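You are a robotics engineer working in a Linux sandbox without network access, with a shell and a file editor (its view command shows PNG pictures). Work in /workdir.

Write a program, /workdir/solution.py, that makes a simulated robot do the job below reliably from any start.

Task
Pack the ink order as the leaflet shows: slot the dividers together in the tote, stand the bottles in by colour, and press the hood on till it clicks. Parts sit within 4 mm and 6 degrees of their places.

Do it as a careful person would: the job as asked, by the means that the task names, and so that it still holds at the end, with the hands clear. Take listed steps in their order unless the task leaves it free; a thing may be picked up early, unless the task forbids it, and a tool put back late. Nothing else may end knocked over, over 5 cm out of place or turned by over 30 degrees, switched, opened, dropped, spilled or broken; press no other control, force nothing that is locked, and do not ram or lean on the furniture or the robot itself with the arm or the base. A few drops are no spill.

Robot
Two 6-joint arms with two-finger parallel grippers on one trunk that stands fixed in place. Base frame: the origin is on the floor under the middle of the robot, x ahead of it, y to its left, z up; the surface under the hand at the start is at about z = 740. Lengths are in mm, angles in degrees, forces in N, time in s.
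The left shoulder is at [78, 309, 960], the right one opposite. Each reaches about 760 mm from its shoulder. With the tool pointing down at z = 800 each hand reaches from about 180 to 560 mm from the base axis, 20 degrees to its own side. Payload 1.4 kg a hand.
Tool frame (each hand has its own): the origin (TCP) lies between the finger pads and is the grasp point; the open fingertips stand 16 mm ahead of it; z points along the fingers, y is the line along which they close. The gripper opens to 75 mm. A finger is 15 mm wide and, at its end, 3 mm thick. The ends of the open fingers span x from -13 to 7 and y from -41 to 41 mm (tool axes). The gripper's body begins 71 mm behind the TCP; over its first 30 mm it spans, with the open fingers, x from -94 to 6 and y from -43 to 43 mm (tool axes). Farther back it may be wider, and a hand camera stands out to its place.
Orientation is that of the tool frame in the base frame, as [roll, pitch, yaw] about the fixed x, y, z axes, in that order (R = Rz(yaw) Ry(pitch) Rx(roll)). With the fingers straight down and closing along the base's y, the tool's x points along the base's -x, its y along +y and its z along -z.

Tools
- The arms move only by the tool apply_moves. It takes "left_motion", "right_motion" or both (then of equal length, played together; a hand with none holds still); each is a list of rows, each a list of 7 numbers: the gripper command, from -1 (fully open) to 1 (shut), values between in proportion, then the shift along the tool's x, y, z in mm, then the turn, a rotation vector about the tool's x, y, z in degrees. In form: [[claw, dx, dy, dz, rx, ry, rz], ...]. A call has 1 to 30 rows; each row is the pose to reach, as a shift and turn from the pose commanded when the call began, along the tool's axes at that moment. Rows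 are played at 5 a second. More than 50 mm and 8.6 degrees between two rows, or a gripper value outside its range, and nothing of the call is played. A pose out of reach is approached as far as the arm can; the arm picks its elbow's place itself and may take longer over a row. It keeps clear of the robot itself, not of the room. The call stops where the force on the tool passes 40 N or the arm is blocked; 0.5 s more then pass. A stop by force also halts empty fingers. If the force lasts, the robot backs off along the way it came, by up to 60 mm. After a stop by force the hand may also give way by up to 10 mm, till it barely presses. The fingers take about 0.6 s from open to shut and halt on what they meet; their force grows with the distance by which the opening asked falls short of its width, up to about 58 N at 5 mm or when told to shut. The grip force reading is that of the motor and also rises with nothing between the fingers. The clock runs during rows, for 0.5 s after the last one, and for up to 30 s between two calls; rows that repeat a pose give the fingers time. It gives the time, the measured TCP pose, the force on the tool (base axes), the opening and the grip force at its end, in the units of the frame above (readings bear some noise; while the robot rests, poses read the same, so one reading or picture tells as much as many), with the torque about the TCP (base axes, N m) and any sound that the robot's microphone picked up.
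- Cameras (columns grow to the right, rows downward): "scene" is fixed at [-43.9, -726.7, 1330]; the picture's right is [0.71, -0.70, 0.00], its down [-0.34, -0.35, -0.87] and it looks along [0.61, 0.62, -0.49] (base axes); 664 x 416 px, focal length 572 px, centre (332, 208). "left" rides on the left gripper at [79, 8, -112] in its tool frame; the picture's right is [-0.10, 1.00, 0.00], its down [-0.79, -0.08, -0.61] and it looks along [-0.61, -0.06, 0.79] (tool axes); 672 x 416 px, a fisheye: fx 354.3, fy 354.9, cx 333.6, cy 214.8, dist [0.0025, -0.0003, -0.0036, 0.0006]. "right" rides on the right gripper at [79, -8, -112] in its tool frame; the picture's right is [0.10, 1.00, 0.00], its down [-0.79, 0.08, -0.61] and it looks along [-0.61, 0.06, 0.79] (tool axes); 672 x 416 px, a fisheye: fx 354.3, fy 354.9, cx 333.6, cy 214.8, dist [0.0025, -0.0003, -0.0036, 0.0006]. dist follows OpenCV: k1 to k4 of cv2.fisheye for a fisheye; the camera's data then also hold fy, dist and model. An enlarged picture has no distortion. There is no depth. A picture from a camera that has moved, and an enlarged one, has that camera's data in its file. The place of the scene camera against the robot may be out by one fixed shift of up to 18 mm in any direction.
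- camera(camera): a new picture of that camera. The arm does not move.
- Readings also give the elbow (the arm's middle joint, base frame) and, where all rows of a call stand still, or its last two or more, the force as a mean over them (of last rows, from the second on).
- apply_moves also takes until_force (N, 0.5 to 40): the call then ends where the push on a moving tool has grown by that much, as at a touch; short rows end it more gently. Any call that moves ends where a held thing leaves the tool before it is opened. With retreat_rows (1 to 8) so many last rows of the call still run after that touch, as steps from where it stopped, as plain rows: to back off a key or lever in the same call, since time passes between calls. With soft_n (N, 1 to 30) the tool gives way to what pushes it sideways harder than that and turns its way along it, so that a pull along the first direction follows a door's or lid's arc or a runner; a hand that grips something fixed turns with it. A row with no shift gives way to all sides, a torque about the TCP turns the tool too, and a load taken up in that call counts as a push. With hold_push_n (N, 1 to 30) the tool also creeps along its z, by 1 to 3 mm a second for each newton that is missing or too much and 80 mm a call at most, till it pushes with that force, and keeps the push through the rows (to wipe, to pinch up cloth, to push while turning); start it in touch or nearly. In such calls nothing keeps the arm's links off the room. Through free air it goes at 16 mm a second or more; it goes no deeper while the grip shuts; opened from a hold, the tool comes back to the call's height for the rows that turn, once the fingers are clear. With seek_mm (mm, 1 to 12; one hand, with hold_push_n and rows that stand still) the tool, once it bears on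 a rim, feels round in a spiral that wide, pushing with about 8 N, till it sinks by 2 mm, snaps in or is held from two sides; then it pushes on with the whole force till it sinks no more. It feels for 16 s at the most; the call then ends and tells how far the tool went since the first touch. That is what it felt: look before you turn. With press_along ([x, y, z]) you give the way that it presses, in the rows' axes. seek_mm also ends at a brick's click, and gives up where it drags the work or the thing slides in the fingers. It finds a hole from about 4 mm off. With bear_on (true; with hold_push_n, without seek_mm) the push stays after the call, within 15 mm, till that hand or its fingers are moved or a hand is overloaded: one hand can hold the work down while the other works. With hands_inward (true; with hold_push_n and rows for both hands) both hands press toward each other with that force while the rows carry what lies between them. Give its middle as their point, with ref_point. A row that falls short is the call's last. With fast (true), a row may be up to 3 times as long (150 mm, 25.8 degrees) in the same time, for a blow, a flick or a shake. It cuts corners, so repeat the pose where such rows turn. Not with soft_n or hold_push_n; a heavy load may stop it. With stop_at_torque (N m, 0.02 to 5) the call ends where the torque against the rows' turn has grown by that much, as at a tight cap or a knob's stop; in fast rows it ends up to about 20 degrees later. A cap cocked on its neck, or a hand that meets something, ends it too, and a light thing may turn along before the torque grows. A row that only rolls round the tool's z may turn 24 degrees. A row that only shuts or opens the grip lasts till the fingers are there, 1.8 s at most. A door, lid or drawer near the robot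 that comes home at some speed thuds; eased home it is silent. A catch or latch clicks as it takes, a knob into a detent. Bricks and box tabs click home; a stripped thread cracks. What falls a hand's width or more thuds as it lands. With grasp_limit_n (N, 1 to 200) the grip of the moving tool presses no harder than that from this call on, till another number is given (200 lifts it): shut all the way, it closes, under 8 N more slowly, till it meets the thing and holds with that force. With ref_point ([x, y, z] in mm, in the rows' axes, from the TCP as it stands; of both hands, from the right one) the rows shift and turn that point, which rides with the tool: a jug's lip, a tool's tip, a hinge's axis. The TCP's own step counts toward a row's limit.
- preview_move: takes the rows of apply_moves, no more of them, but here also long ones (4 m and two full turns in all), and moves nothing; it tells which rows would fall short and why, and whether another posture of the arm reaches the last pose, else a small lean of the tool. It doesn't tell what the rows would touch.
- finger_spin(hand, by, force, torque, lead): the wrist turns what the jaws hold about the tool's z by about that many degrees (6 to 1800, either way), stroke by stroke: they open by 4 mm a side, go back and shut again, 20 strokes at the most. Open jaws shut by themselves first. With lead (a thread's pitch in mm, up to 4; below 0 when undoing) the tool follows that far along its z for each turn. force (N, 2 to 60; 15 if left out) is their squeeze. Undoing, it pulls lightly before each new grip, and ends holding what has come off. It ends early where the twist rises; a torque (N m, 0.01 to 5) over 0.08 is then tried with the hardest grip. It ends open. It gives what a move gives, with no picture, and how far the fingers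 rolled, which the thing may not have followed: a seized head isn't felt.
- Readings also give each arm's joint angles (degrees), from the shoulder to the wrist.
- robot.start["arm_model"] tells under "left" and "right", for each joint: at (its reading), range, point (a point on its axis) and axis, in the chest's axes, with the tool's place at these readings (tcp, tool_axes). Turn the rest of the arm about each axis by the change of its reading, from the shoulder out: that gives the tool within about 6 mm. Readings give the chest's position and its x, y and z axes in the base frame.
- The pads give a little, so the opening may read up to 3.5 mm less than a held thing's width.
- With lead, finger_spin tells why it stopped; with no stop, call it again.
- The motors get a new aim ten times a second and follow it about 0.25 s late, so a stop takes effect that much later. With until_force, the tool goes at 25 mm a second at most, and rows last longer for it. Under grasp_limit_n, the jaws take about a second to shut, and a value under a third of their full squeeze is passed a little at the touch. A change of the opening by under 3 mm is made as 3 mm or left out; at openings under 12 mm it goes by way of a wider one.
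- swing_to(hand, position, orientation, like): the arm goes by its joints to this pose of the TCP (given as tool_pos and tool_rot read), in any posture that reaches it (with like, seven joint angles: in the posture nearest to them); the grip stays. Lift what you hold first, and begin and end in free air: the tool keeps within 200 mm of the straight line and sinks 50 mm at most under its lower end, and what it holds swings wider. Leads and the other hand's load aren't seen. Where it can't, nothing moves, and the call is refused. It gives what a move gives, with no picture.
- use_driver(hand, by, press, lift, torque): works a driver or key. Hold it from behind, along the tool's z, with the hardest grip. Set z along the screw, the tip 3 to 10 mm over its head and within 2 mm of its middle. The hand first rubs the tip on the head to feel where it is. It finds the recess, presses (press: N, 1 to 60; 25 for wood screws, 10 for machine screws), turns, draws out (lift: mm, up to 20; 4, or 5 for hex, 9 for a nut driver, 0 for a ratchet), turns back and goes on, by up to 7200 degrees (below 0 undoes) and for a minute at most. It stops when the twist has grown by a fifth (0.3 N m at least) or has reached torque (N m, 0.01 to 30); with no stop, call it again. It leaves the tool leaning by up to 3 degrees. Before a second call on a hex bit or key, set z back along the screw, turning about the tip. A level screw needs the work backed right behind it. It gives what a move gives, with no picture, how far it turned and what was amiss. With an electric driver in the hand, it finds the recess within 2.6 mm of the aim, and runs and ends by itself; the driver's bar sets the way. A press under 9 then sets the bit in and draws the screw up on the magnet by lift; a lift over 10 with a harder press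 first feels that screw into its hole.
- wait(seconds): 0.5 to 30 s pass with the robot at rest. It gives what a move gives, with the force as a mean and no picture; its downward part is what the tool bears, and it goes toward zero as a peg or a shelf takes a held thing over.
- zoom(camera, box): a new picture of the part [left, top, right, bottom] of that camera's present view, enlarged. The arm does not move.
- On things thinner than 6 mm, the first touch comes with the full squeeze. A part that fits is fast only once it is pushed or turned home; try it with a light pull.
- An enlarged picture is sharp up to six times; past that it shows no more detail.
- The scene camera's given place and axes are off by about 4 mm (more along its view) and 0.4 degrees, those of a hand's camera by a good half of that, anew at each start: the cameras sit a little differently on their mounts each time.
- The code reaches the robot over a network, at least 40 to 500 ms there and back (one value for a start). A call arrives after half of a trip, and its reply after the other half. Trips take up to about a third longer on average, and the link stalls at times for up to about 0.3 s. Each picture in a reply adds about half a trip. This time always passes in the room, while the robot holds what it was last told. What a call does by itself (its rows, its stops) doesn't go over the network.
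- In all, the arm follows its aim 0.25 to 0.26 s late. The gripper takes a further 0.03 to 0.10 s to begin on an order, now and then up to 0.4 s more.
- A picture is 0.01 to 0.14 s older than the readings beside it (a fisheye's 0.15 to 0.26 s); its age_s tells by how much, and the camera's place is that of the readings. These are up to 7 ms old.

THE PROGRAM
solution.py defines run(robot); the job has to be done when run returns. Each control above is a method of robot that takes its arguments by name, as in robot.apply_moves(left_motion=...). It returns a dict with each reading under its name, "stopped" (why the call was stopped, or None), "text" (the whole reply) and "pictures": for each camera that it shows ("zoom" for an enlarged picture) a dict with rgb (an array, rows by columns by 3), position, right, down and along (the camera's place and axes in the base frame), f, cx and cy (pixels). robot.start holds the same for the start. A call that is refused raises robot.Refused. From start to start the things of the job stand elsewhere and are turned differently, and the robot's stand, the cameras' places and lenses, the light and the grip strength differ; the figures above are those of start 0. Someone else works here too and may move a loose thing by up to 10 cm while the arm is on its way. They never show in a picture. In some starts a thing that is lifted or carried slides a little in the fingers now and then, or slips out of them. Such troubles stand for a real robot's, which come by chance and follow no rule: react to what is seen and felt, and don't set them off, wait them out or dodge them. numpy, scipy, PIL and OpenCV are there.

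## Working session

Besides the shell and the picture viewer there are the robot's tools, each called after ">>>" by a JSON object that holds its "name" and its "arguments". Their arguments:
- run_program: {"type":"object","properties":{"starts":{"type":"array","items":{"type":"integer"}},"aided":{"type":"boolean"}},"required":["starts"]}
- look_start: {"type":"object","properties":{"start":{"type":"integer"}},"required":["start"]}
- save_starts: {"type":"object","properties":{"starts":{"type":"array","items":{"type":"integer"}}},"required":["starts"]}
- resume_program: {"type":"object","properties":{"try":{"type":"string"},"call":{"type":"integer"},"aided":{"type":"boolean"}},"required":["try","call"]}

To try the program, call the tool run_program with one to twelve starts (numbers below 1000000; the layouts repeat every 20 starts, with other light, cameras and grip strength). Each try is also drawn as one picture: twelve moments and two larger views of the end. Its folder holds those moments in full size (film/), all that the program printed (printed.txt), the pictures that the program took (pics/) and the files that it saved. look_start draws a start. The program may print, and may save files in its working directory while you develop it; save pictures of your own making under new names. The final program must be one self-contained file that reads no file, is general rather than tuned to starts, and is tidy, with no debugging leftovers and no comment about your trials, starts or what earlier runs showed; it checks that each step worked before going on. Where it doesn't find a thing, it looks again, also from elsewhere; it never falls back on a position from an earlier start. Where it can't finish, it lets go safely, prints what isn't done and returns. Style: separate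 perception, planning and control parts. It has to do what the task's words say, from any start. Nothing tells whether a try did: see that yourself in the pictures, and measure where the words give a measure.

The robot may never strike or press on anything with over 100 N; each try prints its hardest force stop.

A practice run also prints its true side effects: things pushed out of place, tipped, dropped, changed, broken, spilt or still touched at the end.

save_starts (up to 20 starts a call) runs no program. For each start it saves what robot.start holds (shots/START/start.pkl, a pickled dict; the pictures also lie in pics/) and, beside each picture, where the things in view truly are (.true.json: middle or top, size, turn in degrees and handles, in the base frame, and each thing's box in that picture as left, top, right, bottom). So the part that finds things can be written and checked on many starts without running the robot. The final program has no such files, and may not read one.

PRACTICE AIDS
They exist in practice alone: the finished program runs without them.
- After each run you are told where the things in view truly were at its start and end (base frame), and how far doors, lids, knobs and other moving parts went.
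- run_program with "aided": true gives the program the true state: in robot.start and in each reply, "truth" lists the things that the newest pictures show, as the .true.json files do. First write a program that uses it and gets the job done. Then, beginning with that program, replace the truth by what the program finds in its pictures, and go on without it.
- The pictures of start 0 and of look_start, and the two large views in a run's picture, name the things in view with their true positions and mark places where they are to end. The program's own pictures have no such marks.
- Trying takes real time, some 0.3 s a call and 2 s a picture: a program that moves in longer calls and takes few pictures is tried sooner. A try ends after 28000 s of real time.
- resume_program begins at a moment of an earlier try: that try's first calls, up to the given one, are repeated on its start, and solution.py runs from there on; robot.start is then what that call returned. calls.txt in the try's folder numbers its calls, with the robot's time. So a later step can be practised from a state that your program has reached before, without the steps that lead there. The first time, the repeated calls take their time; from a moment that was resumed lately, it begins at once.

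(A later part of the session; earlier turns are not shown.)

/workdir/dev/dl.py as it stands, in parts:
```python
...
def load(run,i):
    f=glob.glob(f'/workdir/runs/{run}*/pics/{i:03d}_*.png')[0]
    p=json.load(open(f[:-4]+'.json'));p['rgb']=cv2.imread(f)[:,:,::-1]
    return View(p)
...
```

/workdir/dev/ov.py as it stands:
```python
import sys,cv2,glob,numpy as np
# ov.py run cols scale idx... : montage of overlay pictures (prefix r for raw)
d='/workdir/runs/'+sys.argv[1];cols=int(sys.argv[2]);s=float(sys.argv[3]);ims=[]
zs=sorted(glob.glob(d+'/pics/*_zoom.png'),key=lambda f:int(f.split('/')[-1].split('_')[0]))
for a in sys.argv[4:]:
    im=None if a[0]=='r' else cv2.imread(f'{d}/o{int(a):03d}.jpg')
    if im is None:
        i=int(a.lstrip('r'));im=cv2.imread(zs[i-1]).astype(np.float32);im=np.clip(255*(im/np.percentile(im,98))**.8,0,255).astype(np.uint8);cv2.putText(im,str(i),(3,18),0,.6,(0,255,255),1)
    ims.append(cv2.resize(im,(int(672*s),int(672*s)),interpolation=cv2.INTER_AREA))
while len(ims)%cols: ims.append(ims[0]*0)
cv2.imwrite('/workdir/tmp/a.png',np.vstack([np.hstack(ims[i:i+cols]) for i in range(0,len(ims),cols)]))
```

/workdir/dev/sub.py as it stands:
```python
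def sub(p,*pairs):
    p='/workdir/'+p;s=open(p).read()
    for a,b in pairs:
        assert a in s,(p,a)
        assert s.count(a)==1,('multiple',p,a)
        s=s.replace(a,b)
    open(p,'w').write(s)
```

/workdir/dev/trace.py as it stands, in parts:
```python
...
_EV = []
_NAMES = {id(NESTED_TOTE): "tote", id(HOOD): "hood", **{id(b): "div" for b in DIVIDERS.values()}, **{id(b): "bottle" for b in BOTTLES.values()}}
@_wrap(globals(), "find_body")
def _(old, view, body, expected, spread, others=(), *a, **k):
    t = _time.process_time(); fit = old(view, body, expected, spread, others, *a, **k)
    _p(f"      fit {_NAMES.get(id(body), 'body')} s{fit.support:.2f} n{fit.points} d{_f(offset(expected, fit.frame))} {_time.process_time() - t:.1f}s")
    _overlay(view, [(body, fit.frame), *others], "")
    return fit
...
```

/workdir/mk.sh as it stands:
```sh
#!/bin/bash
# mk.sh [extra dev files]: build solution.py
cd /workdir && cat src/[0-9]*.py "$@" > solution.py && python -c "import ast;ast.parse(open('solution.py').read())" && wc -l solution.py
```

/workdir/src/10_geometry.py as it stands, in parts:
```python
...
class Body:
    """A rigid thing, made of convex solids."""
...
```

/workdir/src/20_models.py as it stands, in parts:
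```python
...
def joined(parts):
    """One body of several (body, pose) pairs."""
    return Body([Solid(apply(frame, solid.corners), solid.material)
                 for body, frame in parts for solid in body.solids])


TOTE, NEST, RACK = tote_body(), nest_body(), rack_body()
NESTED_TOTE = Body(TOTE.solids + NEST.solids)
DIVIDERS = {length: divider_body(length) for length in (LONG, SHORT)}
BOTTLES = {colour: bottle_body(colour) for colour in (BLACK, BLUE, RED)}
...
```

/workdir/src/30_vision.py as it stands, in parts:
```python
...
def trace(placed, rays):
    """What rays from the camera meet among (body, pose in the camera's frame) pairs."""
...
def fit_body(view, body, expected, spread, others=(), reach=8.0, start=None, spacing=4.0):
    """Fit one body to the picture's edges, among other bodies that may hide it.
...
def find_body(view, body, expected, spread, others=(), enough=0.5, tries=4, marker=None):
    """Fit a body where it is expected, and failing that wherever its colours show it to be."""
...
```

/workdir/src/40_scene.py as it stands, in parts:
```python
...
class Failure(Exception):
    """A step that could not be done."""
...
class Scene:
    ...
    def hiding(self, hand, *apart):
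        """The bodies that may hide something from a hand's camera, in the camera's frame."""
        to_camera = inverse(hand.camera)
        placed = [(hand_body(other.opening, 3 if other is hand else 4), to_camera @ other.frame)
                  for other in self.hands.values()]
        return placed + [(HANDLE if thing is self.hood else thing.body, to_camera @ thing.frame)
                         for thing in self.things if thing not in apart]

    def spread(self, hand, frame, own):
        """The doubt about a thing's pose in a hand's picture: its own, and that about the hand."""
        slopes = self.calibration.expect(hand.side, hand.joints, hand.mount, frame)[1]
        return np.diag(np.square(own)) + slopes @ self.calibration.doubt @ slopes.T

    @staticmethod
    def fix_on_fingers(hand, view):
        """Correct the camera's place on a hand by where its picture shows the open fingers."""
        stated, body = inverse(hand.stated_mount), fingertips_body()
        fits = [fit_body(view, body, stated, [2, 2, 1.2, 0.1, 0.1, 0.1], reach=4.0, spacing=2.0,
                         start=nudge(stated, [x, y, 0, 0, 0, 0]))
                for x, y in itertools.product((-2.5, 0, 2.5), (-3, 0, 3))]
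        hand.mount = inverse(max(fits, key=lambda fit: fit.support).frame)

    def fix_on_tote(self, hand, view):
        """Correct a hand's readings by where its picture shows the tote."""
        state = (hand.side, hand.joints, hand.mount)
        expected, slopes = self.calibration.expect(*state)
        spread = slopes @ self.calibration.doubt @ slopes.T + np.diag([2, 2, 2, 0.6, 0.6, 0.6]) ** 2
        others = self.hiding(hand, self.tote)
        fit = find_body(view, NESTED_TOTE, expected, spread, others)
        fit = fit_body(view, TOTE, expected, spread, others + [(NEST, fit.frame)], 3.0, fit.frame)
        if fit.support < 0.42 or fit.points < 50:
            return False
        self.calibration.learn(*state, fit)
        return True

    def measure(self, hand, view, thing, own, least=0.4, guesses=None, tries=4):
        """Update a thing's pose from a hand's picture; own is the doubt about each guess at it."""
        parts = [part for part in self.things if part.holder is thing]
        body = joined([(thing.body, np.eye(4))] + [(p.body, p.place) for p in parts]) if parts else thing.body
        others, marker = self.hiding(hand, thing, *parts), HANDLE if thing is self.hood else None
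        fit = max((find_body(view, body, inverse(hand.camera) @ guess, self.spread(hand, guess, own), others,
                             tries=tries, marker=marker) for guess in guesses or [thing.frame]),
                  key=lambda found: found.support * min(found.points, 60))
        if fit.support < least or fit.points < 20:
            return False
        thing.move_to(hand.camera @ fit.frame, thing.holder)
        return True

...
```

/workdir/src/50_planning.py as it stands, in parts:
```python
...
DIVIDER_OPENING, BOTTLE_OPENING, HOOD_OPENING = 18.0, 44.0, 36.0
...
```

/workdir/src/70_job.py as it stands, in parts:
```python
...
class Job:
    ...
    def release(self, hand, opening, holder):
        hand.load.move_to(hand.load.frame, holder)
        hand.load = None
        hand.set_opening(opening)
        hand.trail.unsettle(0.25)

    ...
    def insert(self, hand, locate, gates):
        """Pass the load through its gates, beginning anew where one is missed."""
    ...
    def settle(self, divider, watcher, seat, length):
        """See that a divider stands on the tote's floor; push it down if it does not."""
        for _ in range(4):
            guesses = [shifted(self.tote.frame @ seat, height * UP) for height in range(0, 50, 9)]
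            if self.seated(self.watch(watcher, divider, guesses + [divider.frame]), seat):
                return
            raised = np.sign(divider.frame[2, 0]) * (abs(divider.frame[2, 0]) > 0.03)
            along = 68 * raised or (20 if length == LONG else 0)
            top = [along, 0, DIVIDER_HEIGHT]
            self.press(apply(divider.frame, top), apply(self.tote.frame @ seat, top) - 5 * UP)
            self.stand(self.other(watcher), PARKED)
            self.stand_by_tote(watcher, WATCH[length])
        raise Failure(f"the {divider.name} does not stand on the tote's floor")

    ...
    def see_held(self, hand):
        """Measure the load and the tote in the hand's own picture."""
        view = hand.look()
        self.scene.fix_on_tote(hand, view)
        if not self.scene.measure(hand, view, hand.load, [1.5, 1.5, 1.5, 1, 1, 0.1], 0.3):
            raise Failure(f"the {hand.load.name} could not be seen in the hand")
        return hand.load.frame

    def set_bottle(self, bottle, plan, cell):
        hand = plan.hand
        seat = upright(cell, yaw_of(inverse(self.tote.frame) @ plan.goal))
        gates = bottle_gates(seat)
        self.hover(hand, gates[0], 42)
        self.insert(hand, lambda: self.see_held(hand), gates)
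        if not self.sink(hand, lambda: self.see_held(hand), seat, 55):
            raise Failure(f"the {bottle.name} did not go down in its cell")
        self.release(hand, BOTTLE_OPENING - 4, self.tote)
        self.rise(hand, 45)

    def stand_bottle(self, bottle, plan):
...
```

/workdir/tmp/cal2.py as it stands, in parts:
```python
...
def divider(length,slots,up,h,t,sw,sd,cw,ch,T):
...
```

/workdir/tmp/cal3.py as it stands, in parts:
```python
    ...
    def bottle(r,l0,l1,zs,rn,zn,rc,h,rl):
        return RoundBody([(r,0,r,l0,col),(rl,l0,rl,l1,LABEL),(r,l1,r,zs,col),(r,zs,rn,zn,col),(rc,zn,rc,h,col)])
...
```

>>> {"name": "run_program", "arguments": {"starts": [5,19]}}

```text
start 5: the program ran to its end; ended at 278 s after 162 calls; force stops 0; side effects: none; picture: runs/016_start5/film.png
truly, at the start (base frame, mm): short divider middle [538.0, 155.0, 782.0], turned -7.0 degrees; short divider middle [543.0, 193.0, 782.0], turned -7.0 degrees; short divider middle [548.0, 231.0, 782.0], turned -7.0 degrees; long divider middle [552.0, 269.0, 782.0], turned -7.0 degrees; long divider middle [557.0, 306.0, 782.0], turned -7.0 degrees; red ink bottle middle [508.0, -263.0, 791.0], turned -95.0 degrees; blue ink bottle middle [378.0, -137.0, 791.0], turned -62.0 degrees; blue ink bottle middle [356.0, -277.0, 791.0], turned -55.0 degrees; red ink bottle middle [607.0, -180.0, 791.0], turned -1.0 degrees; black ink bottle middle [439.0, -248.0, 791.0], turned -13.0 degrees; black ink bottle middle [515.0, -338.0, 791.0], turned 25.0 degrees; black ink bottle middle [435.0, -328.0, 791.0], turned 45.0 degrees; black ink bottle middle [579.0, -262.0, 791.0], turned 78.0 degrees; red ink bottle middle [466.0, -416.0, 791.0], turned 92.0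 degrees; blue ink bottle middle [559.0, -452.0, 791.0], turned 129.0 degrees; blue ink bottle middle [536.0, -191.0, 791.0], turned 145.0 degrees
truly, at the end (base frame, mm): short divider middle [534.0, 41.0, 784.0], turned -1.0 degrees; short divider middle [534.0, -9.0, 784.0], turned 0.0 degrees; short divider middle [534.0, -59.0, 784.0], turned 0.0 degrees; long divider middle [559.0, -10.0, 784.0], turned -90.0 degrees; long divider middle [509.0, -9.0, 784.0], turned -90.0 degrees; red ink bottle middle [512.0, -264.0, 791.0], turned -89.0 degrees; blue ink bottle middle [378.0, -137.0, 791.0], turned -62.0 degrees; blue ink bottle middle [356.0, -277.0, 791.0], turned -55.0 degrees; red ink bottle middle [607.0, -180.0, 791.0], turned -1.0 degrees; black ink bottle middle [467.0, -285.0, 762.0], turned 43.0 degrees; black ink bottle middle [520.0, -347.0, 791.0], turned 33.0 degrees; black ink bottle middle [435.0, -328.0, 791.0], turned 45.0 degrees; black ink bottle middle [579.0, -262.0, 791.0], turned 78.0 degrees; red ink bottle middle [466.0, -416.0, 791.0], turned 92.0 degrees; blue ink bottle middle [559.0, -452.0, 791.0], turned 129.0 degrees; blue ink bottle middle [536.0, -191.0, 791.0], turned 145.0 degrees
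Not finished: the black bottle could not be seen in the hand
calls 164 t 277.8 cpu 30

start 19: the program ran to its end; ended at 537 s after 274 calls; force stops 0; side effects: ink bottle10 is still touched; picture: runs/016_start19/film.png
truly, at the start (base frame, mm): short divider middle [531.0, 111.0, 782.0], turned 6.0 degrees; short divider middle [527.0, 149.0, 782.0], turned 6.0 degrees; short divider middle [523.0, 187.0, 782.0], turned 6.0 degrees; long divider middle [519.0, 225.0, 782.0], turned 6.0 degrees; long divider middle [516.0, 263.0, 782.0], turned 6.0 degrees; red ink bottle middle [554.0, -312.0, 791.0], turned -101.0 degrees; blue ink bottle middle [366.0, -166.0, 791.0], turned -57.0 degrees; blue ink bottle middle [466.0, -479.0, 791.0], turned -55.0 degrees; red ink bottle middle [641.0, -236.0, 791.0], turned -30.0 degrees; black ink bottle middle [389.0, -252.0, 791.0], turned -20.0 degrees; black ink bottle middle [457.0, -299.0, 791.0], turned -11.0 degrees; black ink bottle middle [463.0, -402.0, 791.0], turned 49.0 degrees; black ink bottle middle [714.0, -319.0, 791.0], turned 56.0 degrees; red ink bottle middle [567.0, -481.0, 791.0], turned 91.0 degrees; blue ink bottle middle [715.0, -481.0, 791.0], turned 105.0 degrees; blue ink bottle middle [526.0, -244.0, 791.0], turned 167.0 degrees
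truly, at the end (base frame, mm): short divider middle [584.0, -110.0, 784.0], turned 0.0 degrees; short divider middle [584.0, -10.0, 784.0], turned 0.0 degrees; short divider middle [584.0, -60.0, 784.0], turned -2.0 degrees; long divider middle [559.0, -59.0, 784.0], turned -90.0 degrees; long divider middle [609.0, -60.0, 784.0], turned -90.0 degrees; red ink bottle middle [554.0, -312.0, 791.0], turned -101.0 degrees; blue ink bottle middle [366.0, -166.0, 791.0], turned -57.0 degrees; blue ink bottle middle [466.0, -479.0, 791.0], turned -55.0 degrees; red ink bottle middle [641.0, -236.0, 791.0], turned -30.0 degrees; black ink bottle middle [584.0, -86.0, 799.0], turned 19.0 degrees; black ink bottle middle [585.0, -136.0, 799.0], turned 49.0 degrees; black ink bottle middle [583.0, -36.0, 799.0], turned 109.0 degrees; black ink bottle middle [583.0, 16.0, 799.0], turned 76.0 degrees; red ink bottle middle [567.0, -481.0, 791.0], turned 91.0 degrees; blue ink bottle middle [715.0, -481.0, 791.0], turned 105.0 degrees; blue ink bottle middle [635.0, -37.0, 799.0], turned 167.0 degrees
Not finished: the blue bottle could not be seen in the hand
calls 276 t 535.9 cpu 49
```

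```bash
cd /workdir; awk '/ plan black/{c++} c>=1' runs/016_start5/log.txt | cut -c1-190; sed -n '158,163p' runs/016_start5/calls.txt | cut -c1-260; echo; grep -E "==.*call|plan|feel|seated|enter F" runs/016_start19/log.txt | cut -c1-110 | grep -v take_ | head -60
```

```text
 plan black bottle right g0 lean38 cost45 from[429 -253] to[529 10 748] tilt0 (0, 25.0, 7.6)
== take_bottle black bottle call 156 t 259
    play right c157 t266 n21 dq[11.95 -28.60 69.25 -56.08 0.56 2.13] lag[0.16 -0.62 0.41 -0.63 -0.05 0.12] b115 z137.0 F[2 -1 -1] w43.9 
    look right pic74 f301
      fit bottle s0.66 n161 d[3.4 0.1 2.4 0.7 -0.3 -0.0] 0.0s
  steer True left[-0.7 -0.1 5.7 -0.2 -0.1 -0.4]
    play right c159 t268 n6 dq[-0.22 6.78 4.14 -10.77 -0.50 -0.29] lag[-0.04 0.95 0.38 -0.85 -0.22 -0.45] b119 z94.2 F[1 0 0] w43.9 
    look right pic75 f301
      fit bottle s0.50 n139 d[-0.2 -1.5 -0.2 0.1 -0.0 -0.1] 0.4s
  steer True left[-0.1 -1.6 1.5 0.1 -0.2 -0.4]
    play right c161 t270 n2 dq[-0.03 0.09 0.22 -0.38 0.08 -0.39] lag[-0.03 0.92 0.25 -0.59 -0.32 -0.21] b119 z93.9 F[-1 -0 2] w25.0 
    play right c162 t273 n13 dq[0.10 -10.46 -11.01 21.47 -0.03 -0.15] lag[-0.15 -2.57 -5.92 7.51 -0.06 0.15] b108 z180.3 F[-0 0 -2] w0.0 stopped in row 9 (right hand): the held thing left th
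== take_bottle done: black bottle in tote frame [-93.6 -239.8 87.1 0.7 -0.2 10.8] base [432.0 -253.2 827.1]
== set_bottle black bottle call 162 t 273
    play right c163 t278 n21 dq[23.31 44.01 -70.59 29.81 -15.10 -22.02] lag[0.34 1.06 -0.93 0.70 -0.35 -0.47] b38 z216.0 F[-2 -2 -1] w0.0 
    look right pic76 f301
      fit tote s0.52 n291 d[-0.1 -1.7 4.0 1.1 -0.5 0.3] 0.1s
      fit bottle s0.17 n122 d[-1.4 1.8 -1.7 0.2 -1.1 0.1] 0.4s
158 268.0 s zoom
159 270.4 s apply_moves
160 272.8 s apply_moves
161 277.8 s apply_moves
162 278.0 s zoom

== survey call 2 t 0
 plan long divider left g-85 lean50 cost151 from[520 266] to[616 -60 793] tilt12
== set_divider long divider call 31 t 65
  feel True [-0.8 -2.0 -6.1 -0.1 -1.4 -0.1]
== right_up call 41 t 81
  seated True [-0.1 0.1 0.3 0.3 -0.1 -0.0]
 plan long divider left g-70 lean53 cost92 from[521 227] to[566 -60 793] tilt4
== set_divider long divider call 59 t 113
  feel True [-0.7 -1.1 -6.2 -0.1 -1.7 -0.2]
  seated True [-1.1 0.8 -0.3 0.2 0.1 0.2]
 plan short divider right g-60 lean38 cost64 from[532 116] to[591 -110 748] tilt0
== set_divider short divider call 83 t 160
  feel True [-0.9 -0.3 -10.6 0.1 -2.5 0.1]
  seated True [0.7 0.3 1.3 0.5 -0.1 -0.1]
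  seated True [0.8 0.3 1.2 0.0 -0.2 0.1]
 plan short divider left g-60 lean45 cost42 from[534 185] to[592 -62 748] tilt0
== set_divider short divider call 114 t 223
  feel True [-0.4 0.7 -14.7 -0.3 -2.0 -0.0]
  seated True [1.3 -1.0 0.3 -0.1 -0.2 -0.1]
  seated True [1.2 -0.9 0.4 0.1 -0.3 -0.3]
 plan short divider left g-60 lean35 cost33 from[534 145] to[592 -11 748] tilt0
== set_divider short divider call 137 t 264
  feel True [-0.9 -2.4 -11.9 -1.4 -1.9 -0.4]
  seated True [1.0 -0.1 0.6 0.2 -0.5 0.3]
  seated True [0.9 0.6 -0.0 0.0 -0.1 0.3]
 plan black bottle right g0 lean40 cost48 from[464 -301] to[592 -136 748] tilt0 (0, -75.0, 7.6)
== set_bottle black bottle call 166 t 332
  seated True [-1.2 -1.8 0.3 0.2 0.8 -0.2]
 plan black bottle right g0 lean40 cost46 from[395 -254] to[592 -85 748] tilt0 (0, -25.0, 7.6)
== set_bottle black bottle call 182 t 369
  seated True [-0.4 -0.4 -0.1 -0.3 0.2 0.2]
 plan black bottle right g0 lean43 cost47 from[469 -405] to[592 -35 748] tilt0 (0, 25.0, 7.6)
== set_bottle black bottle call 216 t 427
  seated True [0.4 0.5 -0.1 0.2 0.4 -0.0]
 plan black bottle right g0 lean55 cost119 from[720 -324] to[593 15 748] tilt0 (0, 75.0, 7.6)
== set_bottle black bottle call 244 t 478
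  seated True [0.4 0.0 0.2 0.3 0.1 0.3]
 plan blue bottle right g0 lean53 cost53 from[534 -245] to[642 -36 748] tilt0 (50.0, 25.0, 7.6)
== set_bottle blue bottle call 268 t 520
```

```bash
cd /workdir; awk '/== set_bottle black bottle call 182/{c++} c>=1' runs/016_start19/log.txt | grep -E "gate|step|enter" | head -30 | cut -c1-110; tail -14 runs/016_start19/log.txt | cut -c1-150; ls runs/016_start19/o*.jpg | tail -1; python dev/ov.py 016_start19 3 .7 132 134 135
```

```text
  gate[0 0 0] land[-12.5 1.5 35.8 2.4 4.8 -0.5]
   step want[-0.00 3.54 -0.00 -1.23 -3.95 -7.08] got[-0.11 3.37 0.62 -2.27 -3.61 -7.08]
  gate[0 0 0] land[3.1 -3.9 5.3 -0.5 1.7 6.8]
   step want[-0.00 -0.00 -0.00 0.83 -0.43 -0.00] got[-0.03 0.02 0.75 0.23 -0.38 0.04]
  gate[0 0 0] land[-0.2 -0.1 0.4 0.2 2.2 7.0]
   step want[0.00 -0.79 0.00 0.00 0.00 0.00] got[-0.02 0.20 -0.43 0.52 -0.08 -0.04]
  gate[0 0 0] land[-1.6 1.0 -0.1 0.4 2.5 7.1]
   step want[0.00 -0.84 0.00 0.00 0.00 0.00] got[0.01 -1.06 0.65 -0.49 -0.03 0.06]
  gate[0 0 0] land[-1.6 1.5 6.6 0.3 2.2 7.0]
   step want[-0.00 -0.00 -0.00 -0.00 -0.62 -2.03] got[-0.04 0.18 1.12 -0.76 -0.46 -1.58]
  gate[0 0 0] land[-1.6 0.8 0.3 -0.6 1.9 8.4]
   step want[0.00 -0.81 0.00 0.00 0.00 0.00] got[-0.05 0.20 -0.83 0.76 -0.06 -0.07]
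  gate[0 0 0] land[-2.5 1.6 1.7 -0.4 2.1 8.5]
   step want[0.00 -0.66 0.00 0.00 0.00 0.00] got[-0.09 -0.30 -0.58 0.42 -0.07 -0.04]
  gate[0 0 0] land[-2.8 1.9 7.9 -0.3 2.2 8.5]
   step want[-1.10 0.45 -0.00 -0.00 -3.75 -3.67] got[-1.07 0.75 -0.14 -0.01 -3.79 -3.56]
  gate[0 0 0] land[0.5 3.1 5.4 0.3 0.2 12.3]
   step want[-0.00 -0.00 -0.00 -0.00 0.47 -0.67] got[0.01 0.44 -1.05 1.04 0.59 -0.72]
  gate[0 0 0] land[-1.7 1.0 5.0 -0.5 0.9 12.5]
   step want[-0.00 -0.00 -0.00 -0.00 -0.51 -1.54] got[0.06 0.01 0.87 -0.60 -0.54 -1.62]
  gate[0 0 0] land[-0.7 -0.1 0.9 -1.6 0.5 14.0]
   step want[0.00 0.83 0.00 0.00 0.00 0.00] got[0.04 0.67 0.49 -0.42 -0.05 -0.12]
  gate[0 0 0] land[-1.2 0.0 -6.7 -1.7 0.6 14.0]
  enter True
  gate[0 0 0] land[-13.3 7.0 41.9 2.2 4.4 -0.3]
   step want[-0.00 4.20 -0.00 -2.48 -1.47 -3.62] got[-0.01 4.54 0.40 -1.99 -1.31 -3.61]
  gate[0 0 0] land[-4.5 1.7 -1.1 0.1 2.7 3.2]
   step want[0.00 -0.92 0.00 0.00 0.00 0.00] got[-0.08 0.15 -0.78 0.56 -0.07 0.02]
  gate[0 0 0] land[-4.7 2.0 0.6 0.2 2.9 3.1]
   step want[0.00 -0.75 0.00 0.00 0.00 0.00] got[-0.16 -0.46 -0.96 0.59 -0.11 -0.10]
      fit tote s0.78 n62 d[0.2 -0.6 0.7 -0.0 -0.1 0.0] 0.1s
      fit bottle s0.61 n129 d[-0.0 0.4 -0.2 0.5 0.4 0.1] 0.0s
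  gate[0 0 0] land[0.1 -0.0 6.6 0.0 2.9 -0.4]
    play right c273 t530 n3 dq[-0.15 0.61 0.88 -0.46 -0.17 0.01] lag[-0.01 1.34 -1.38 -0.27 0.16 -0.18] b32 z168.5 F[1 0 -1] w25.0 
   step want[0.00 1.26 0.00 0.00 0.00 0.00] got[-0.15 0.61 0.88 -0.46 -0.17 0.01]
    look right pic120 f301
      fit tote s0.80 n56 d[-0.4 -0.4 0.2 -0.1 0.3 -0.2] 0.1s
      fit bottle s0.60 n123 d[-0.0 -0.0 0.1 -0.0 -0.1 -0.0] 0.0s
  gate[0 0 0] land[-0.2 -0.2 -4.5 0.0 2.7 -0.3]
  enter True
    play right c275 t536 n20 dq[0.37 -0.93 19.46 -22.10 0.85 -0.89] lag[0.03 0.89 0.19 -1.09 0.24 -0.24] b51 z102.1 F[-1 0 1] w25.0 
    look right pic121 f301
      fit tote s0.00 n1 d[0.0 0.0 0.0 0.0 0.0 0.0] 0.3s
      fit bottle s0.40 n9 d[-0.0 1.7 0.1 0.1 -0.2 0.1] 0.3s
runs/016_start19/o121.jpg[ WARN:0@0.011] global loadsave.cpp:275 findDecoder imread_('/workdir/runs/016_start19/o132.jpg'): can't open/read file: check file path/integrity
Traceback (most recent call last):
  File "/workdir/dev/ov.py", line 8, in <module>
    i=int(a.lstrip('r'));im=cv2.imread(zs[i-1]).astype(np.float32);im=np.clip(255*(im/np.percentile(im,98))**.8,0,255).astype(np.uint8);cv2.putText(im,str(i),(3,18),0,.6,(0,255,255),1)
                                       ~~^^^^^
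IndexError: list index out of range
```

View /workdir/tmp/a.png

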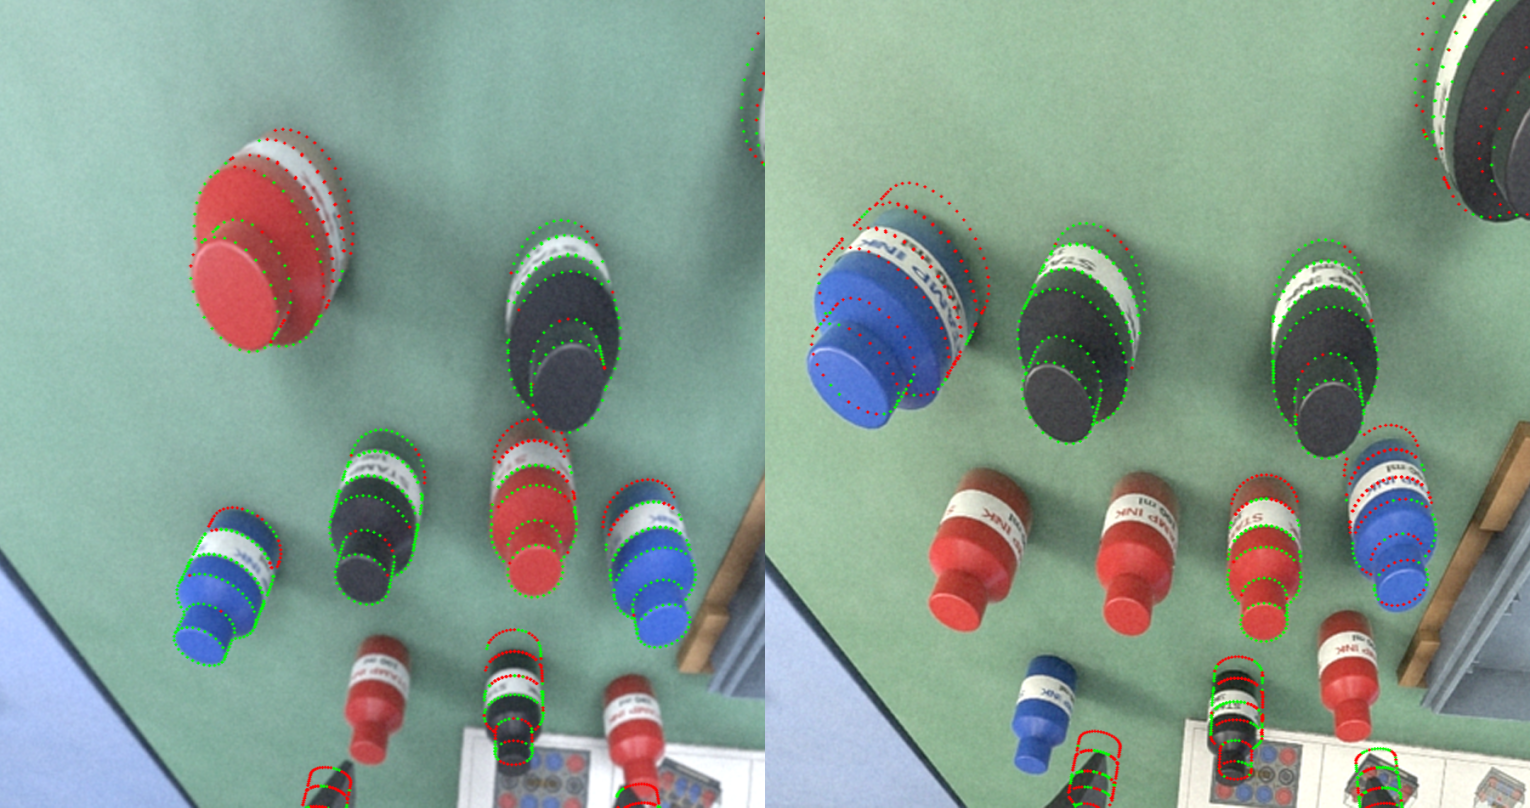

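```bash
cd /workdir; python dev/ov.py 016_start19 3 .65 r74 r80 120; grep -n "pic7[0-9]\|== " runs/016_start19/log.txt | grep -A6 "take_bottle black bottle call 1[56]" | head -12; grep -A12 "== set_bottle black bottle call 182" runs/016_start19/log.txt | cut -c1-150
```

```text
489:== take_bottle black bottle call 160 t 317
491:    look right pic73 f301
495:    look right pic74 f301
500:== take_bottle done: black bottle in tote frame [-133.3 -240.4 110.8 -0.1 -0.2 0.2] base [458.1 -300.9 850.8]
501:== set_bottle black bottle call 166 t 332
503:    look right pic75 f301
509:    look right pic76 f301
== set_bottle black bottle call 182 t 369
    play right c183 t374 n24 dq[10.69 61.45 -84.30 28.74 -18.31 -23.14] lag[0.33 0.16 -0.19 -1.24 -0.62 -0.36] b30 z209.2 F[-5 -2 -2] w24.7 
    look right pic81 f301
      fit tote s0.69 n535 d[1.1 1.7 0.9 -0.4 -0.1 0.3] 0.1s
      fit bottle s0.71 n125 d[-0.5 -2.9 -0.6 0.1 0.5 -0.2] 0.0s
  gate[0 0 0] land[-12.5 1.5 35.8 2.4 4.8 -0.5]
    play right c185 t378 n10 dq[-0.11 3.37 0.62 -2.27 -3.61 -7.08] lag[0.15 0.80 -0.79 -0.52 -0.96 -0.38] b32 z178.0 F[0 -0 0] w24.7 
   step want[-0.00 3.54 -0.00 -1.23 -3.95 -7.08] got[-0.11 3.37 0.62 -2.27 -3.61 -7.08]
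    look right pic82 f301
      fit tote s0.59 n530 d[-1.4 -0.9 0.2 -0.4 0.2 -0.1] 0.1s
      fit bottle s0.73 n123 d[-0.2 -0.1 -0.1 -0.1 0.3 -0.0] 0.0s
  gate[0 0 0] land[3.1 -3.9 5.3 -0.5 1.7 6.8]
    play right c187 t380 n3 dq[-0.03 0.02 0.75 0.23 -0.38 0.04] lag[0.08 -0.15 -0.93 0.36 -0.84 -0.11] b33 z173.0 F[1 1 -0] w24.7 
```

View /workdir/tmp/a.png

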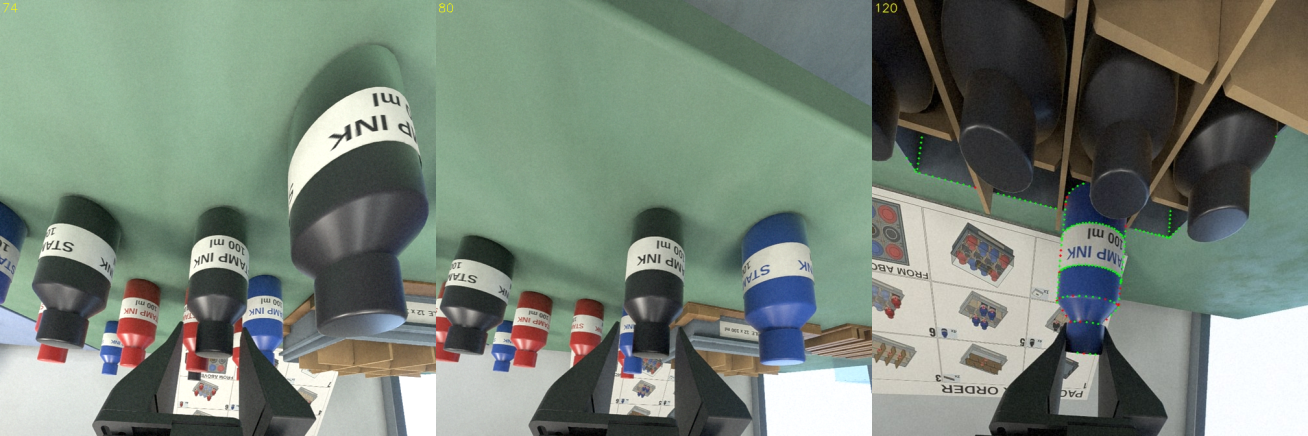

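```bash
cd /workdir; export OMP_NUM_THREADS=1; python - <<'E'
import sys; sys.path.insert(0,'dev')
from sub import sub
sub('src/40_scene.py',('''        others = self.hiding(hand, self.tote)
        fit = find_body(view, NESTED_TOTE, expected, spread, others)
        fit = fit_body(view, TOTE, expected, spread, others + [(NEST, fit.frame)], 3.0, fit.frame)
        if fit.support < 0.42 or fit.points < 50:
''','''        parts = self.dividers if all(divider.holder is self.tote for divider in self.dividers) else []
        others, body = self.hiding(hand, self.tote, *parts), self.with_parts(self.tote, parts)
        fit = find_body(view, Body(body.solids + NEST.solids), expected, spread, others, 0.45)
        fit = fit_body(view, body, expected, spread, others + [(NEST, fit.frame)], 3.0, fit.frame)
        if fit.support < 0.36 or fit.points < 50:
'''),('''        body = joined([(thing.body, np.eye(4))] + [(p.body, p.place) for p in parts]) if parts else thing.body
''','''        body = self.with_parts(thing, parts)
'''),('''    def spread(self''','''    @staticmethod
    def with_parts(thing, parts):
        return joined([(thing.body, np.eye(4))] + [(p.body, p.place) for p in parts]) if parts else thing.body

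    def spread(self'''))
sub('src/20_models.py',('NESTED_TOTE = Body(TOTE.solids + NEST.solids)\n',''))
sub('dev/trace.py',('id(NESTED_TOTE): "tote", ',''),("_NAMES.get(id(body), 'body')","_NAMES.get(id(body), 'tote' if body.radius > 150 else 'rack')"))
sub('src/70_job.py',('''        if not self.scene.measure(hand, view, hand.load, [1.5, 1.5, 1.5, 1, 1, 0.1], 0.3):
            raise Failure(f"the {hand.load.name} could not be seen in the hand")
''','''        if hand.opening < 10:
            raise Failure(f"the {hand.load.name} has slipped out")
        self.scene.measure(hand, view, hand.load, [1.5, 1.5, 1.5, 1, 1, 0.1], 0.3)
'''),('''guesses + [divider.frame]), seat):
''','''guesses + [divider.frame]), seat):
                divider.place = seat
'''),('''        self.release(hand, BOTTLE_OPENING - 4, self.tote)
''','''        self.release(hand, BOTTLE_OPENING - 4, self.tote)
        bottle.place = seat
'''))
E
./mk.sh dev/trace.py; cat > dev/sum.sh <<'E'
#!/bin/bash
# sum.sh NNN : one line per start
for d in /workdir/runs/$1_start*; do echo "$(basename $d) picks $(grep -c '^== take_.* call' $d/log.txt) presses $(grep -c '^== press' $d/log.txt) feelF $(grep -c 'feel False' $d/log.txt) enterF $(grep -c 'enter False' $d/log.txt) seatF $(grep -c 'seated False' $d/log.txt) steerF $(grep -c 'steer False' $d/log.txt) | $(grep -v '^calls' $d/printed.txt | head -3 | tr '\n' ' ' | cut -c1-150) $(grep '^calls' $d/printed.txt)"; grep -n "stopped" $d/log.txt | sed 's/dq.*\] b/b/' | cut -c1-170; done
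E
chmod +x dev/sum.sh
```

```text
1833 solution.py
```

>>> {"name": "run_program", "arguments": {"starts": [0,3,9,13]}}

```text
start 0: the program ran to its end; ended at 535 s after 297 calls; force stops 0; side effects: ink bottle2 is still touched; picture: runs/017_start0/film.png
truly, at the start (base frame, mm): short divider middle [563.0, 147.0, 782.0], turned 1.0 degrees; short divider middle [562.0, 185.0, 782.0], turned 1.0 degrees; short divider middle [562.0, 223.0, 782.0], turned 1.0 degrees; long divider middle [561.0, 261.0, 782.0], turned 1.0 degrees; long divider middle [561.0, 299.0, 782.0], turned 1.0 degrees; red ink bottle middle [515.0, -264.0, 791.0], turned -90.0 degrees; blue ink bottle middle [353.0, -134.0, 791.0], turned -54.0 degrees; blue ink bottle middle [366.0, -344.0, 791.0], turned -42.0 degrees; red ink bottle middle [631.0, -183.0, 791.0], turned 4.0 degrees; black ink bottle middle [378.0, -223.0, 791.0], turned -15.0 degrees; black ink bottle middle [515.0, -338.0, 791.0], turned 25.0 degrees; black ink bottle middle [440.0, -338.0, 791.0], turned 48.0 degrees; black ink bottle middle [619.0, -271.0, 791.0], turned 86.0 degrees; red ink bottle middle [436.0, -426.0, 791.0], turned 61.0 degrees; blue ink bottle middle [570.0, -437.0, 791.0], turned 141.0 degrees; blue ink bottle middle [459.0, -178.0, 791.0], turned 128.0 degrees
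truly, at the end (base frame, mm): short divider middle [534.0, 41.0, 784.0], turned -3.0 degrees; short divider middle [534.0, -9.0, 784.0], turned -4.0 degrees; short divider middle [534.0, -60.0, 784.0], turned -3.0 degrees; long divider middle [509.0, -8.0, 784.0], turned -90.0 degrees; long divider middle [559.0, -10.0, 784.0], turned -90.0 degrees; red ink bottle middle [515.0, -264.0, 791.0], turned -90.0 degrees; blue ink bottle middle [353.0, -134.0, 791.0], turned -54.0 degrees; blue ink bottle middle [587.0, 13.0, 799.0], turned -1.0 degrees; red ink bottle middle [631.0, -183.0, 791.0], turned 4.0 degrees; black ink bottle middle [534.0, 67.0, 799.0], turned 16.0 degrees; black ink bottle middle [533.0, -85.0, 799.0], turned 56.0 degrees; black ink bottle middle [533.0, -37.0, 799.0], turned 99.0 degrees; black ink bottle middle [534.0, 15.0, 799.0], turned 127.0 degrees; red ink bottle middle [436.0, -426.0, 791.0], turned 61.0 degrees; blue ink bottle middle [570.0, -437.0, 791.0], turned 141.0 degrees; blue ink bottle middle [459.0, -178.0, 791.0], turned 128.0 degrees
Not finished: the blue bottle did not go down in its cell
calls 299 t 534.7 cpu 62

start 3: the program ran to its end; ended at 788 s after 464 calls; force stops 0; side effects: none; picture: runs/017_start3/film.png
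truly, at the start (base frame, mm): short divider middle [522.0, 120.0, 782.0], turned 3.0 degrees; short divider middle [520.0, 158.0, 782.0], turned 3.0 degrees; short divider middle [518.0, 196.0, 782.0], turned 3.0 degrees; long divider middle [516.0, 234.0, 782.0], turned 3.0 degrees; long divider middle [514.0, 272.0, 782.0], turned 3.0 degrees; red ink bottle middle [504.0, -312.0, 791.0], turned -94.0 degrees; blue ink bottle middle [357.0, -145.0, 791.0], turned -39.0 degrees; blue ink bottle middle [326.0, -376.0, 791.0], turned -45.0 degrees; red ink bottle middle [669.0, -205.0, 791.0], turned 10.0 degrees; black ink bottle middle [376.0, -230.0, 791.0], turned -23.0 degrees; black ink bottle middle [515.0, -393.0, 791.0], turned 18.0 degrees; black ink bottle middle [436.0, -310.0, 791.0], turned 62.0 degrees; black ink bottle middle [652.0, -305.0, 791.0], turned 90.0 degrees; red ink bottle middle [421.0, -420.0, 791.0], turned 76.0 degrees; blue ink bottle middle [562.0, -489.0, 791.0], turned 84.0 degrees; blue ink bottle middle [528.0, -242.0, 791.0], turned 128.0 degrees
truly, at the end (base frame, mm): short divider middle [534.0, -112.0, 784.0], turned -1.0 degrees; short divider middle [534.0, -11.0, 784.0], turned 1.0 degrees; short divider middle [534.0, -62.0, 784.0], turned -1.0 degrees; long divider middle [509.0, -62.0, 784.0], turned -90.0 degrees; long divider middle [558.0, -62.0, 784.0], turned -90.0 degrees; red ink bottle middle [581.0, -138.0, 799.0], turned -64.0 degrees; blue ink bottle middle [584.0, -88.0, 799.0], turned -29.0 degrees; blue ink bottle middle [586.0, -37.0, 799.0], turned 3.0 degrees; red ink bottle middle [483.0, 15.0, 799.0], turned 60.0 degrees; black ink bottle middle [532.0, -86.0, 799.0], turned -13.0 degrees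; black ink bottle middle [534.0, 16.0, 799.0], turned 61.0 degrees; black ink bottle middle [533.0, -37.0, 799.0], turned 90.0 degrees; black ink bottle middle [534.0, -135.0, 799.0], turned 99.0 degrees; red ink bottle middle [582.0, 14.0, 799.0], turned 106.0 degrees; blue ink bottle middle [485.0, -86.0, 799.0], turned 135.0 degrees; blue ink bottle middle [483.0, -37.0, 799.0], turned 150.0 degrees
calls 466 t 788.1 cpu 91

start 9: the program ran to its end; ended at 613 s after 363 calls; force stops 0; side effects: ink bottle9 is still touched; picture: runs/017_start9/film.png
truly, at the start (base frame, mm): short divider middle [529.0, 154.0, 782.0], turned 1.0 degrees; short divider middle [528.0, 192.0, 782.0], turned 1.0 degrees; short divider middle [528.0, 230.0, 782.0], turned 1.0 degrees; long divider middle [528.0, 268.0, 782.0], turned 1.0 degrees; long divider middle [527.0, 306.0, 782.0], turned 1.0 degrees; red ink bottle middle [504.0, -264.0, 791.0], turned -88.0 degrees; blue ink bottle middle [352.0, -117.0, 791.0], turned -68.0 degrees; blue ink bottle middle [384.0, -433.0, 791.0], turned -39.0 degrees; red ink bottle middle [596.0, -185.0, 791.0], turned -18.0 degrees; black ink bottle middle [366.0, -276.0, 791.0], turned 12.0 degrees; black ink bottle middle [514.0, -342.0, 791.0], turned 24.0 degrees; black ink bottle middle [420.0, -349.0, 791.0], turned 42.0 degrees; black ink bottle middle [646.0, -262.0, 791.0], turned 91.0 degrees; red ink bottle middle [467.0, -457.0, 791.0], turned 75.0 degrees; blue ink bottle middle [581.0, -434.0, 791.0], turned 103.0 degrees; blue ink bottle middle [519.0, -178.0, 791.0], turned 137.0 degrees
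truly, at the end (base frame, mm): short divider middle [534.0, 39.0, 784.0], turned 0.0 degrees; short divider middle [535.0, -11.0, 784.0], turned -1.0 degrees; short divider middle [534.0, -61.0, 784.0], turned 1.0 degrees; long divider middle [510.0, -11.0, 784.0], turned -90.0 degrees; long divider middle [559.0, -11.0, 784.0], turned -90.0 degrees; red ink bottle middle [504.0, -264.0, 791.0], turned -88.0 degrees; blue ink bottle middle [583.0, 11.0, 799.0], turned -68.0 degrees; blue ink bottle middle [384.0, -433.0, 791.0], turned -39.0 degrees; red ink bottle middle [596.0, -185.0, 791.0], turned -18.0 degrees; black ink bottle middle [533.0, 12.0, 799.0], turned 53.0 degrees; black ink bottle middle [534.0, -37.0, 799.0], turned 55.0 degrees; black ink bottle middle [534.0, 66.0, 799.0], turned 83.0 degrees; black ink bottle middle [534.0, -85.0, 799.0], turned 121.0 degrees; red ink bottle middle [467.0, -457.0, 791.0], turned 75.0 degrees; blue ink bottle middle [487.0, -33.0, 799.0], turned 153.0 degrees; blue ink bottle middle [584.0, -34.0, 799.0], turned 168.0 degrees
Not finished: the blue bottle did not go down in its cell
calls 365 t 613.0 cpu 102

start 13: the program ran to its end; ended at 445 s after 284 calls; force stops 0; side effects: ink bottle1 is still touched; picture: runs/017_start13/film.png
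truly, at the start (base frame, mm): short divider middle [546.0, 70.0, 782.0], turned -2.0 degrees; short divider middle [547.0, 108.0, 782.0], turned -2.0 degrees; short divider middle [549.0, 146.0, 782.0], turned -2.0 degrees; long divider middle [550.0, 184.0, 782.0], turned -2.0 degrees; long divider middle [551.0, 222.0, 782.0], turned -2.0 degrees; red ink bottle middle [509.0, -367.0, 791.0], turned -101.0 degrees; blue ink bottle middle [324.0, -192.0, 791.0], turned -30.0 degrees; blue ink bottle middle [444.0, -515.0, 791.0], turned -32.0 degrees; red ink bottle middle [600.0, -281.0, 791.0], turned -7.0 degrees; black ink bottle middle [408.0, -339.0, 791.0], turned -13.0 degrees; black ink bottle middle [515.0, -438.0, 791.0], turned 25.0 degrees; black ink bottle middle [384.0, -425.0, 791.0], turned 32.0 degrees; black ink bottle middle [620.0, -353.0, 791.0], turned 78.0 degrees; red ink bottle middle [515.0, -532.0, 791.0], turned 99.0 degrees; blue ink bottle middle [664.0, -544.0, 791.0], turned 110.0 degrees; blue ink bottle middle [487.0, -296.0, 791.0], turned 160.0 degrees
truly, at the end (base frame, mm): short divider middle [534.0, -160.0, 784.0], turned 0.0 degrees; short divider middle [534.0, -61.0, 784.0], turned 0.0 degrees; short divider middle [534.0, -111.0, 784.0], turned -1.0 degrees; long divider middle [509.0, -111.0, 784.0], turned -90.0 degrees; long divider middle [559.0, -111.0, 784.0], turned -90.0 degrees; red ink bottle middle [509.0, -367.0, 791.0], turned -101.0 degrees; blue ink bottle middle [587.0, -84.0, 799.0], turned -28.0 degrees; blue ink bottle middle [444.0, -515.0, 791.0], turned -32.0 degrees; red ink bottle middle [600.0, -281.0, 791.0], turned -7.0 degrees; black ink bottle middle [534.0, -136.0, 799.0], turned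 14.0 degrees; black ink bottle middle [533.0, -87.0, 799.0], turned 68.0 degrees; black ink bottle middle [534.0, -183.0, 799.0], turned 14.0 degrees; black ink bottle middle [532.0, -37.0, 799.0], turned 130.0 degrees; red ink bottle middle [515.0, -532.0, 791.0], turned 99.0 degrees; blue ink bottle middle [664.0, -544.0, 791.0], turned 110.0 degrees; blue ink bottle middle [487.0, -296.0, 791.0], turned 160.0 degrees
Not finished: the blue bottle did not go down in its cell
calls 286 t 444.4 cpu 51
```

```bash
cd /workdir; dev/sum.sh 017; tail -16 runs/017_start0/log.txt | cut -c1-170; for s in 0 3 9 13; do echo; echo $s; awk '/== set_bottle/{c++} c>=1' runs/017_start$s/log.txt | grep -E "plan|seated" | sed -E 's/ plan (...).* lean([0-9]+) cost([0-9]+).*tilt0/\n\1 l\2 c\3/; s/  seated / /' | tr -d '\r' | paste -sd' ' | sed 's/  */ /g; s/ \(bla\|blu\|red\) /\n\1 /g' | cut -c1-170; done
```

```text
017_start0 picks 10 presses 0 feelF 0 enterF 0 seatF 3 steerF 1 | Not finished: the blue bottle did not go down in its cell  calls 299 t 534.7 cpu 62
017_start13 picks 10 presses 0 feelF 0 enterF 0 seatF 3 steerF 1 | Not finished: the blue bottle did not go down in its cell  calls 286 t 444.4 cpu 51
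017_start3 picks 17 presses 0 feelF 1 enterF 0 seatF 0 steerF 0 |  calls 466 t 788.1 cpu 91
017_start9 picks 12 presses 0 feelF 0 enterF 0 seatF 3 steerF 1 | Not finished: the blue bottle did not go down in its cell  calls 365 t 613.0 cpu 102
  enter True
    play right c294 t527 n21 dq[-0.30 -4.77 26.43 -27.15 0.21 1.56] lag[-0.23 0.69 0.41 -1.02 0.43 0.12] b59 z100.9 F[0 0 2] w24.7 
    look right pic133 f301
      fit tote s0.41 n293 d[-4.5 -0.7 4.6 -0.2 0.8 -0.7] 1.2s
      fit bottle s0.34 n13 d[0.2 1.0 0.3 0.0 0.3 0.1] 0.2s
  seated False [8.0 -1.5 -2.7 0.2 -1.3 0.6]
    play right c296 t531 n5 dq[0.38 -0.18 0.45 -0.16 0.63 0.75] lag[0.15 0.51 0.32 0.11 0.63 0.16] b59 z97.4 F[1 1 0] w24.7 
    look right pic134 f301
      fit tote s0.43 n287 d[0.8 7.6 -1.7 0.5 -0.7 0.6] 1.2s
      fit bottle s0.36 n12 d[0.1 0.8 0.4 0.1 0.3 0.1] 0.3s
  seated False [2.9 -5.8 -2.1 0.2 -0.4 -0.9]
    play right c298 t535 n6 dq[0.31 0.02 0.74 -1.55 -0.11 -0.56] lag[0.40 1.15 0.38 -0.55 -0.32 -0.19] b59 z97.7 F[0 -1 3] w24.7 
    look right pic135 f301
      fit tote s0.50 n292 d[-0.1 1.2 -0.1 0.4 -0.1 0.4] 0.1s
      fit bottle s0.33 n13 d[0.0 0.4 0.3 -0.0 0.2 0.0] 0.3s
  seated False [6.8 -4.5 -2.1 -0.4 -1.0 -0.6]

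0
 True [2.1 1.8 0.1 -0.1 -0.1 0.1]
bla l35 c41 (0, 25.0, 7.6) True [0.4 -0.4 0.4 -0.6 1.0 -0.0]
bla l30 c41 (0, -25.0, 7.6) True [0.8 -0.6 -1.0 -0.4 -0.5 -0.2]
bla l28 c40 (0, -75.0, 7.6) True [1.4 -0.8 -0.8 -0.4 0.1 0.0]
blu l45 c43 (50.0, 25.0, 7.6) False [8.0 -1.5 -2.7 0.2 -1.3 0.6] False [2.9 -5.8 -2.1 0.2 -0.4 -0.9] False [6.8 -4.5 -2.1 -0.4 -1.0 -0.6]

3
 True [3.7 1.8 -0.4 0.2 -0.4 0.6]
bla l28 c40 (0, -25.0, 7.6) True [-0.8 0.3 -0.7 -0.2 0.3 0.4]
bla l28 c41 (0, 25.0, 7.6) True [0.4 -0.5 -1.0 0.2 0.3 -0.3]
bla l40 c60 (0, -75.0, 7.6) True [1.3 0.6 -0.2 -0.2 0.1 -0.1]
blu l38 c41 (50.0, 25.0, 7.6) True [3.7 -1.6 -0.6 -0.2 -0.4 -0.1]
blu l35 c42 (50.0, -25.0, 7.6) True [1.6 -1.6 -1.1 -0.1 -0.5 -0.0]
blu l28 c40 (-50.0, -25.0, 7.6) True [2.0 -0.5 0.8 0.4 0.5 -0.2]
blu l25 c40 (-50.0, 25.0, 7.6) True [0.6 -0.1 -0.7 0.2 -0.2 -0.3]
red l45 c53 (50.0, 75.0, 7.6) True [1.0 0.7 -0.5 -0.3 -0.3 0.3]
red l33 c41 (50.0, -75.0, 7.6) True [-1.2 -0.9 -1.1 0.4 -0.5 0.2]
red l35 c43 (-50.0, -75.0, 7.6) True [0.9 0.8 -1.9 -0.1 0.3 0.1]
red l40 c150 (-50.0, 75.0, 7.6) True [1.1 1.4 0.9 0.2 0.5 -0.2]

9
 True [1.3 0.7 0.6 -0.1 0.7 0.5]
bla l35 c41 (0, 25.0, 7.6) True [0.1 -1.3 -0.3 -1.4 -0.7 -0.3]
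bla l28 c41 (0, -25.0, 7.6) True [2.5 -1.8 -0.7 0.3 -0.1 0.4]
bla l33 c41 (0, -75.0, 7.6) True [2.8 0.9 -0.9 -0.4 -0.1 0.0]
blu l43 c43 (50.0, 25.0, 7.6) True [3.0 -0.7 -2.5 1.0 -0.9 0.8]
blu l38 c43 (50.0, -25.0, 7.6) True [2.0 1.5 0.6 -1.1 -1.1 0.2]
blu l30 c40 (-50.0, -25.0, 7.6) False [5.4 1.4 0.3 0.2 -0.3 0.0] False [5.6 1.0 -0.7 0.0 -0.8 0.1] False [6.7 0.8 -0.8 -0.0 -1.2 0.2]

13
 True [2.8 -1.1 -1.0 0.3 0.1 -0.3]
bla l25 c40 (0, 25.0, 7.6) True [1.4 -1.6 -1.5 -0.3 -0.0 -0.3]
bla l28 c39 (0, 75.0, 7.6) True [2.2 1.0 -1.7 0.3 -0.5 0.3]
bla l25 c35 (0, -75.0, 7.6) True [1.6 2.0 -0.6 0.2 0.1 0.3]
blu l35 c40 (50.0, 25.0, 7.6) False [4.9 1.1 -0.1 0.6 -0.6 0.5] False [8.1 1.6 -0.6 0.7 -1.4 -0.1] False [8.7 3.1 -0.7 0.7 -1.5 0.2]
```

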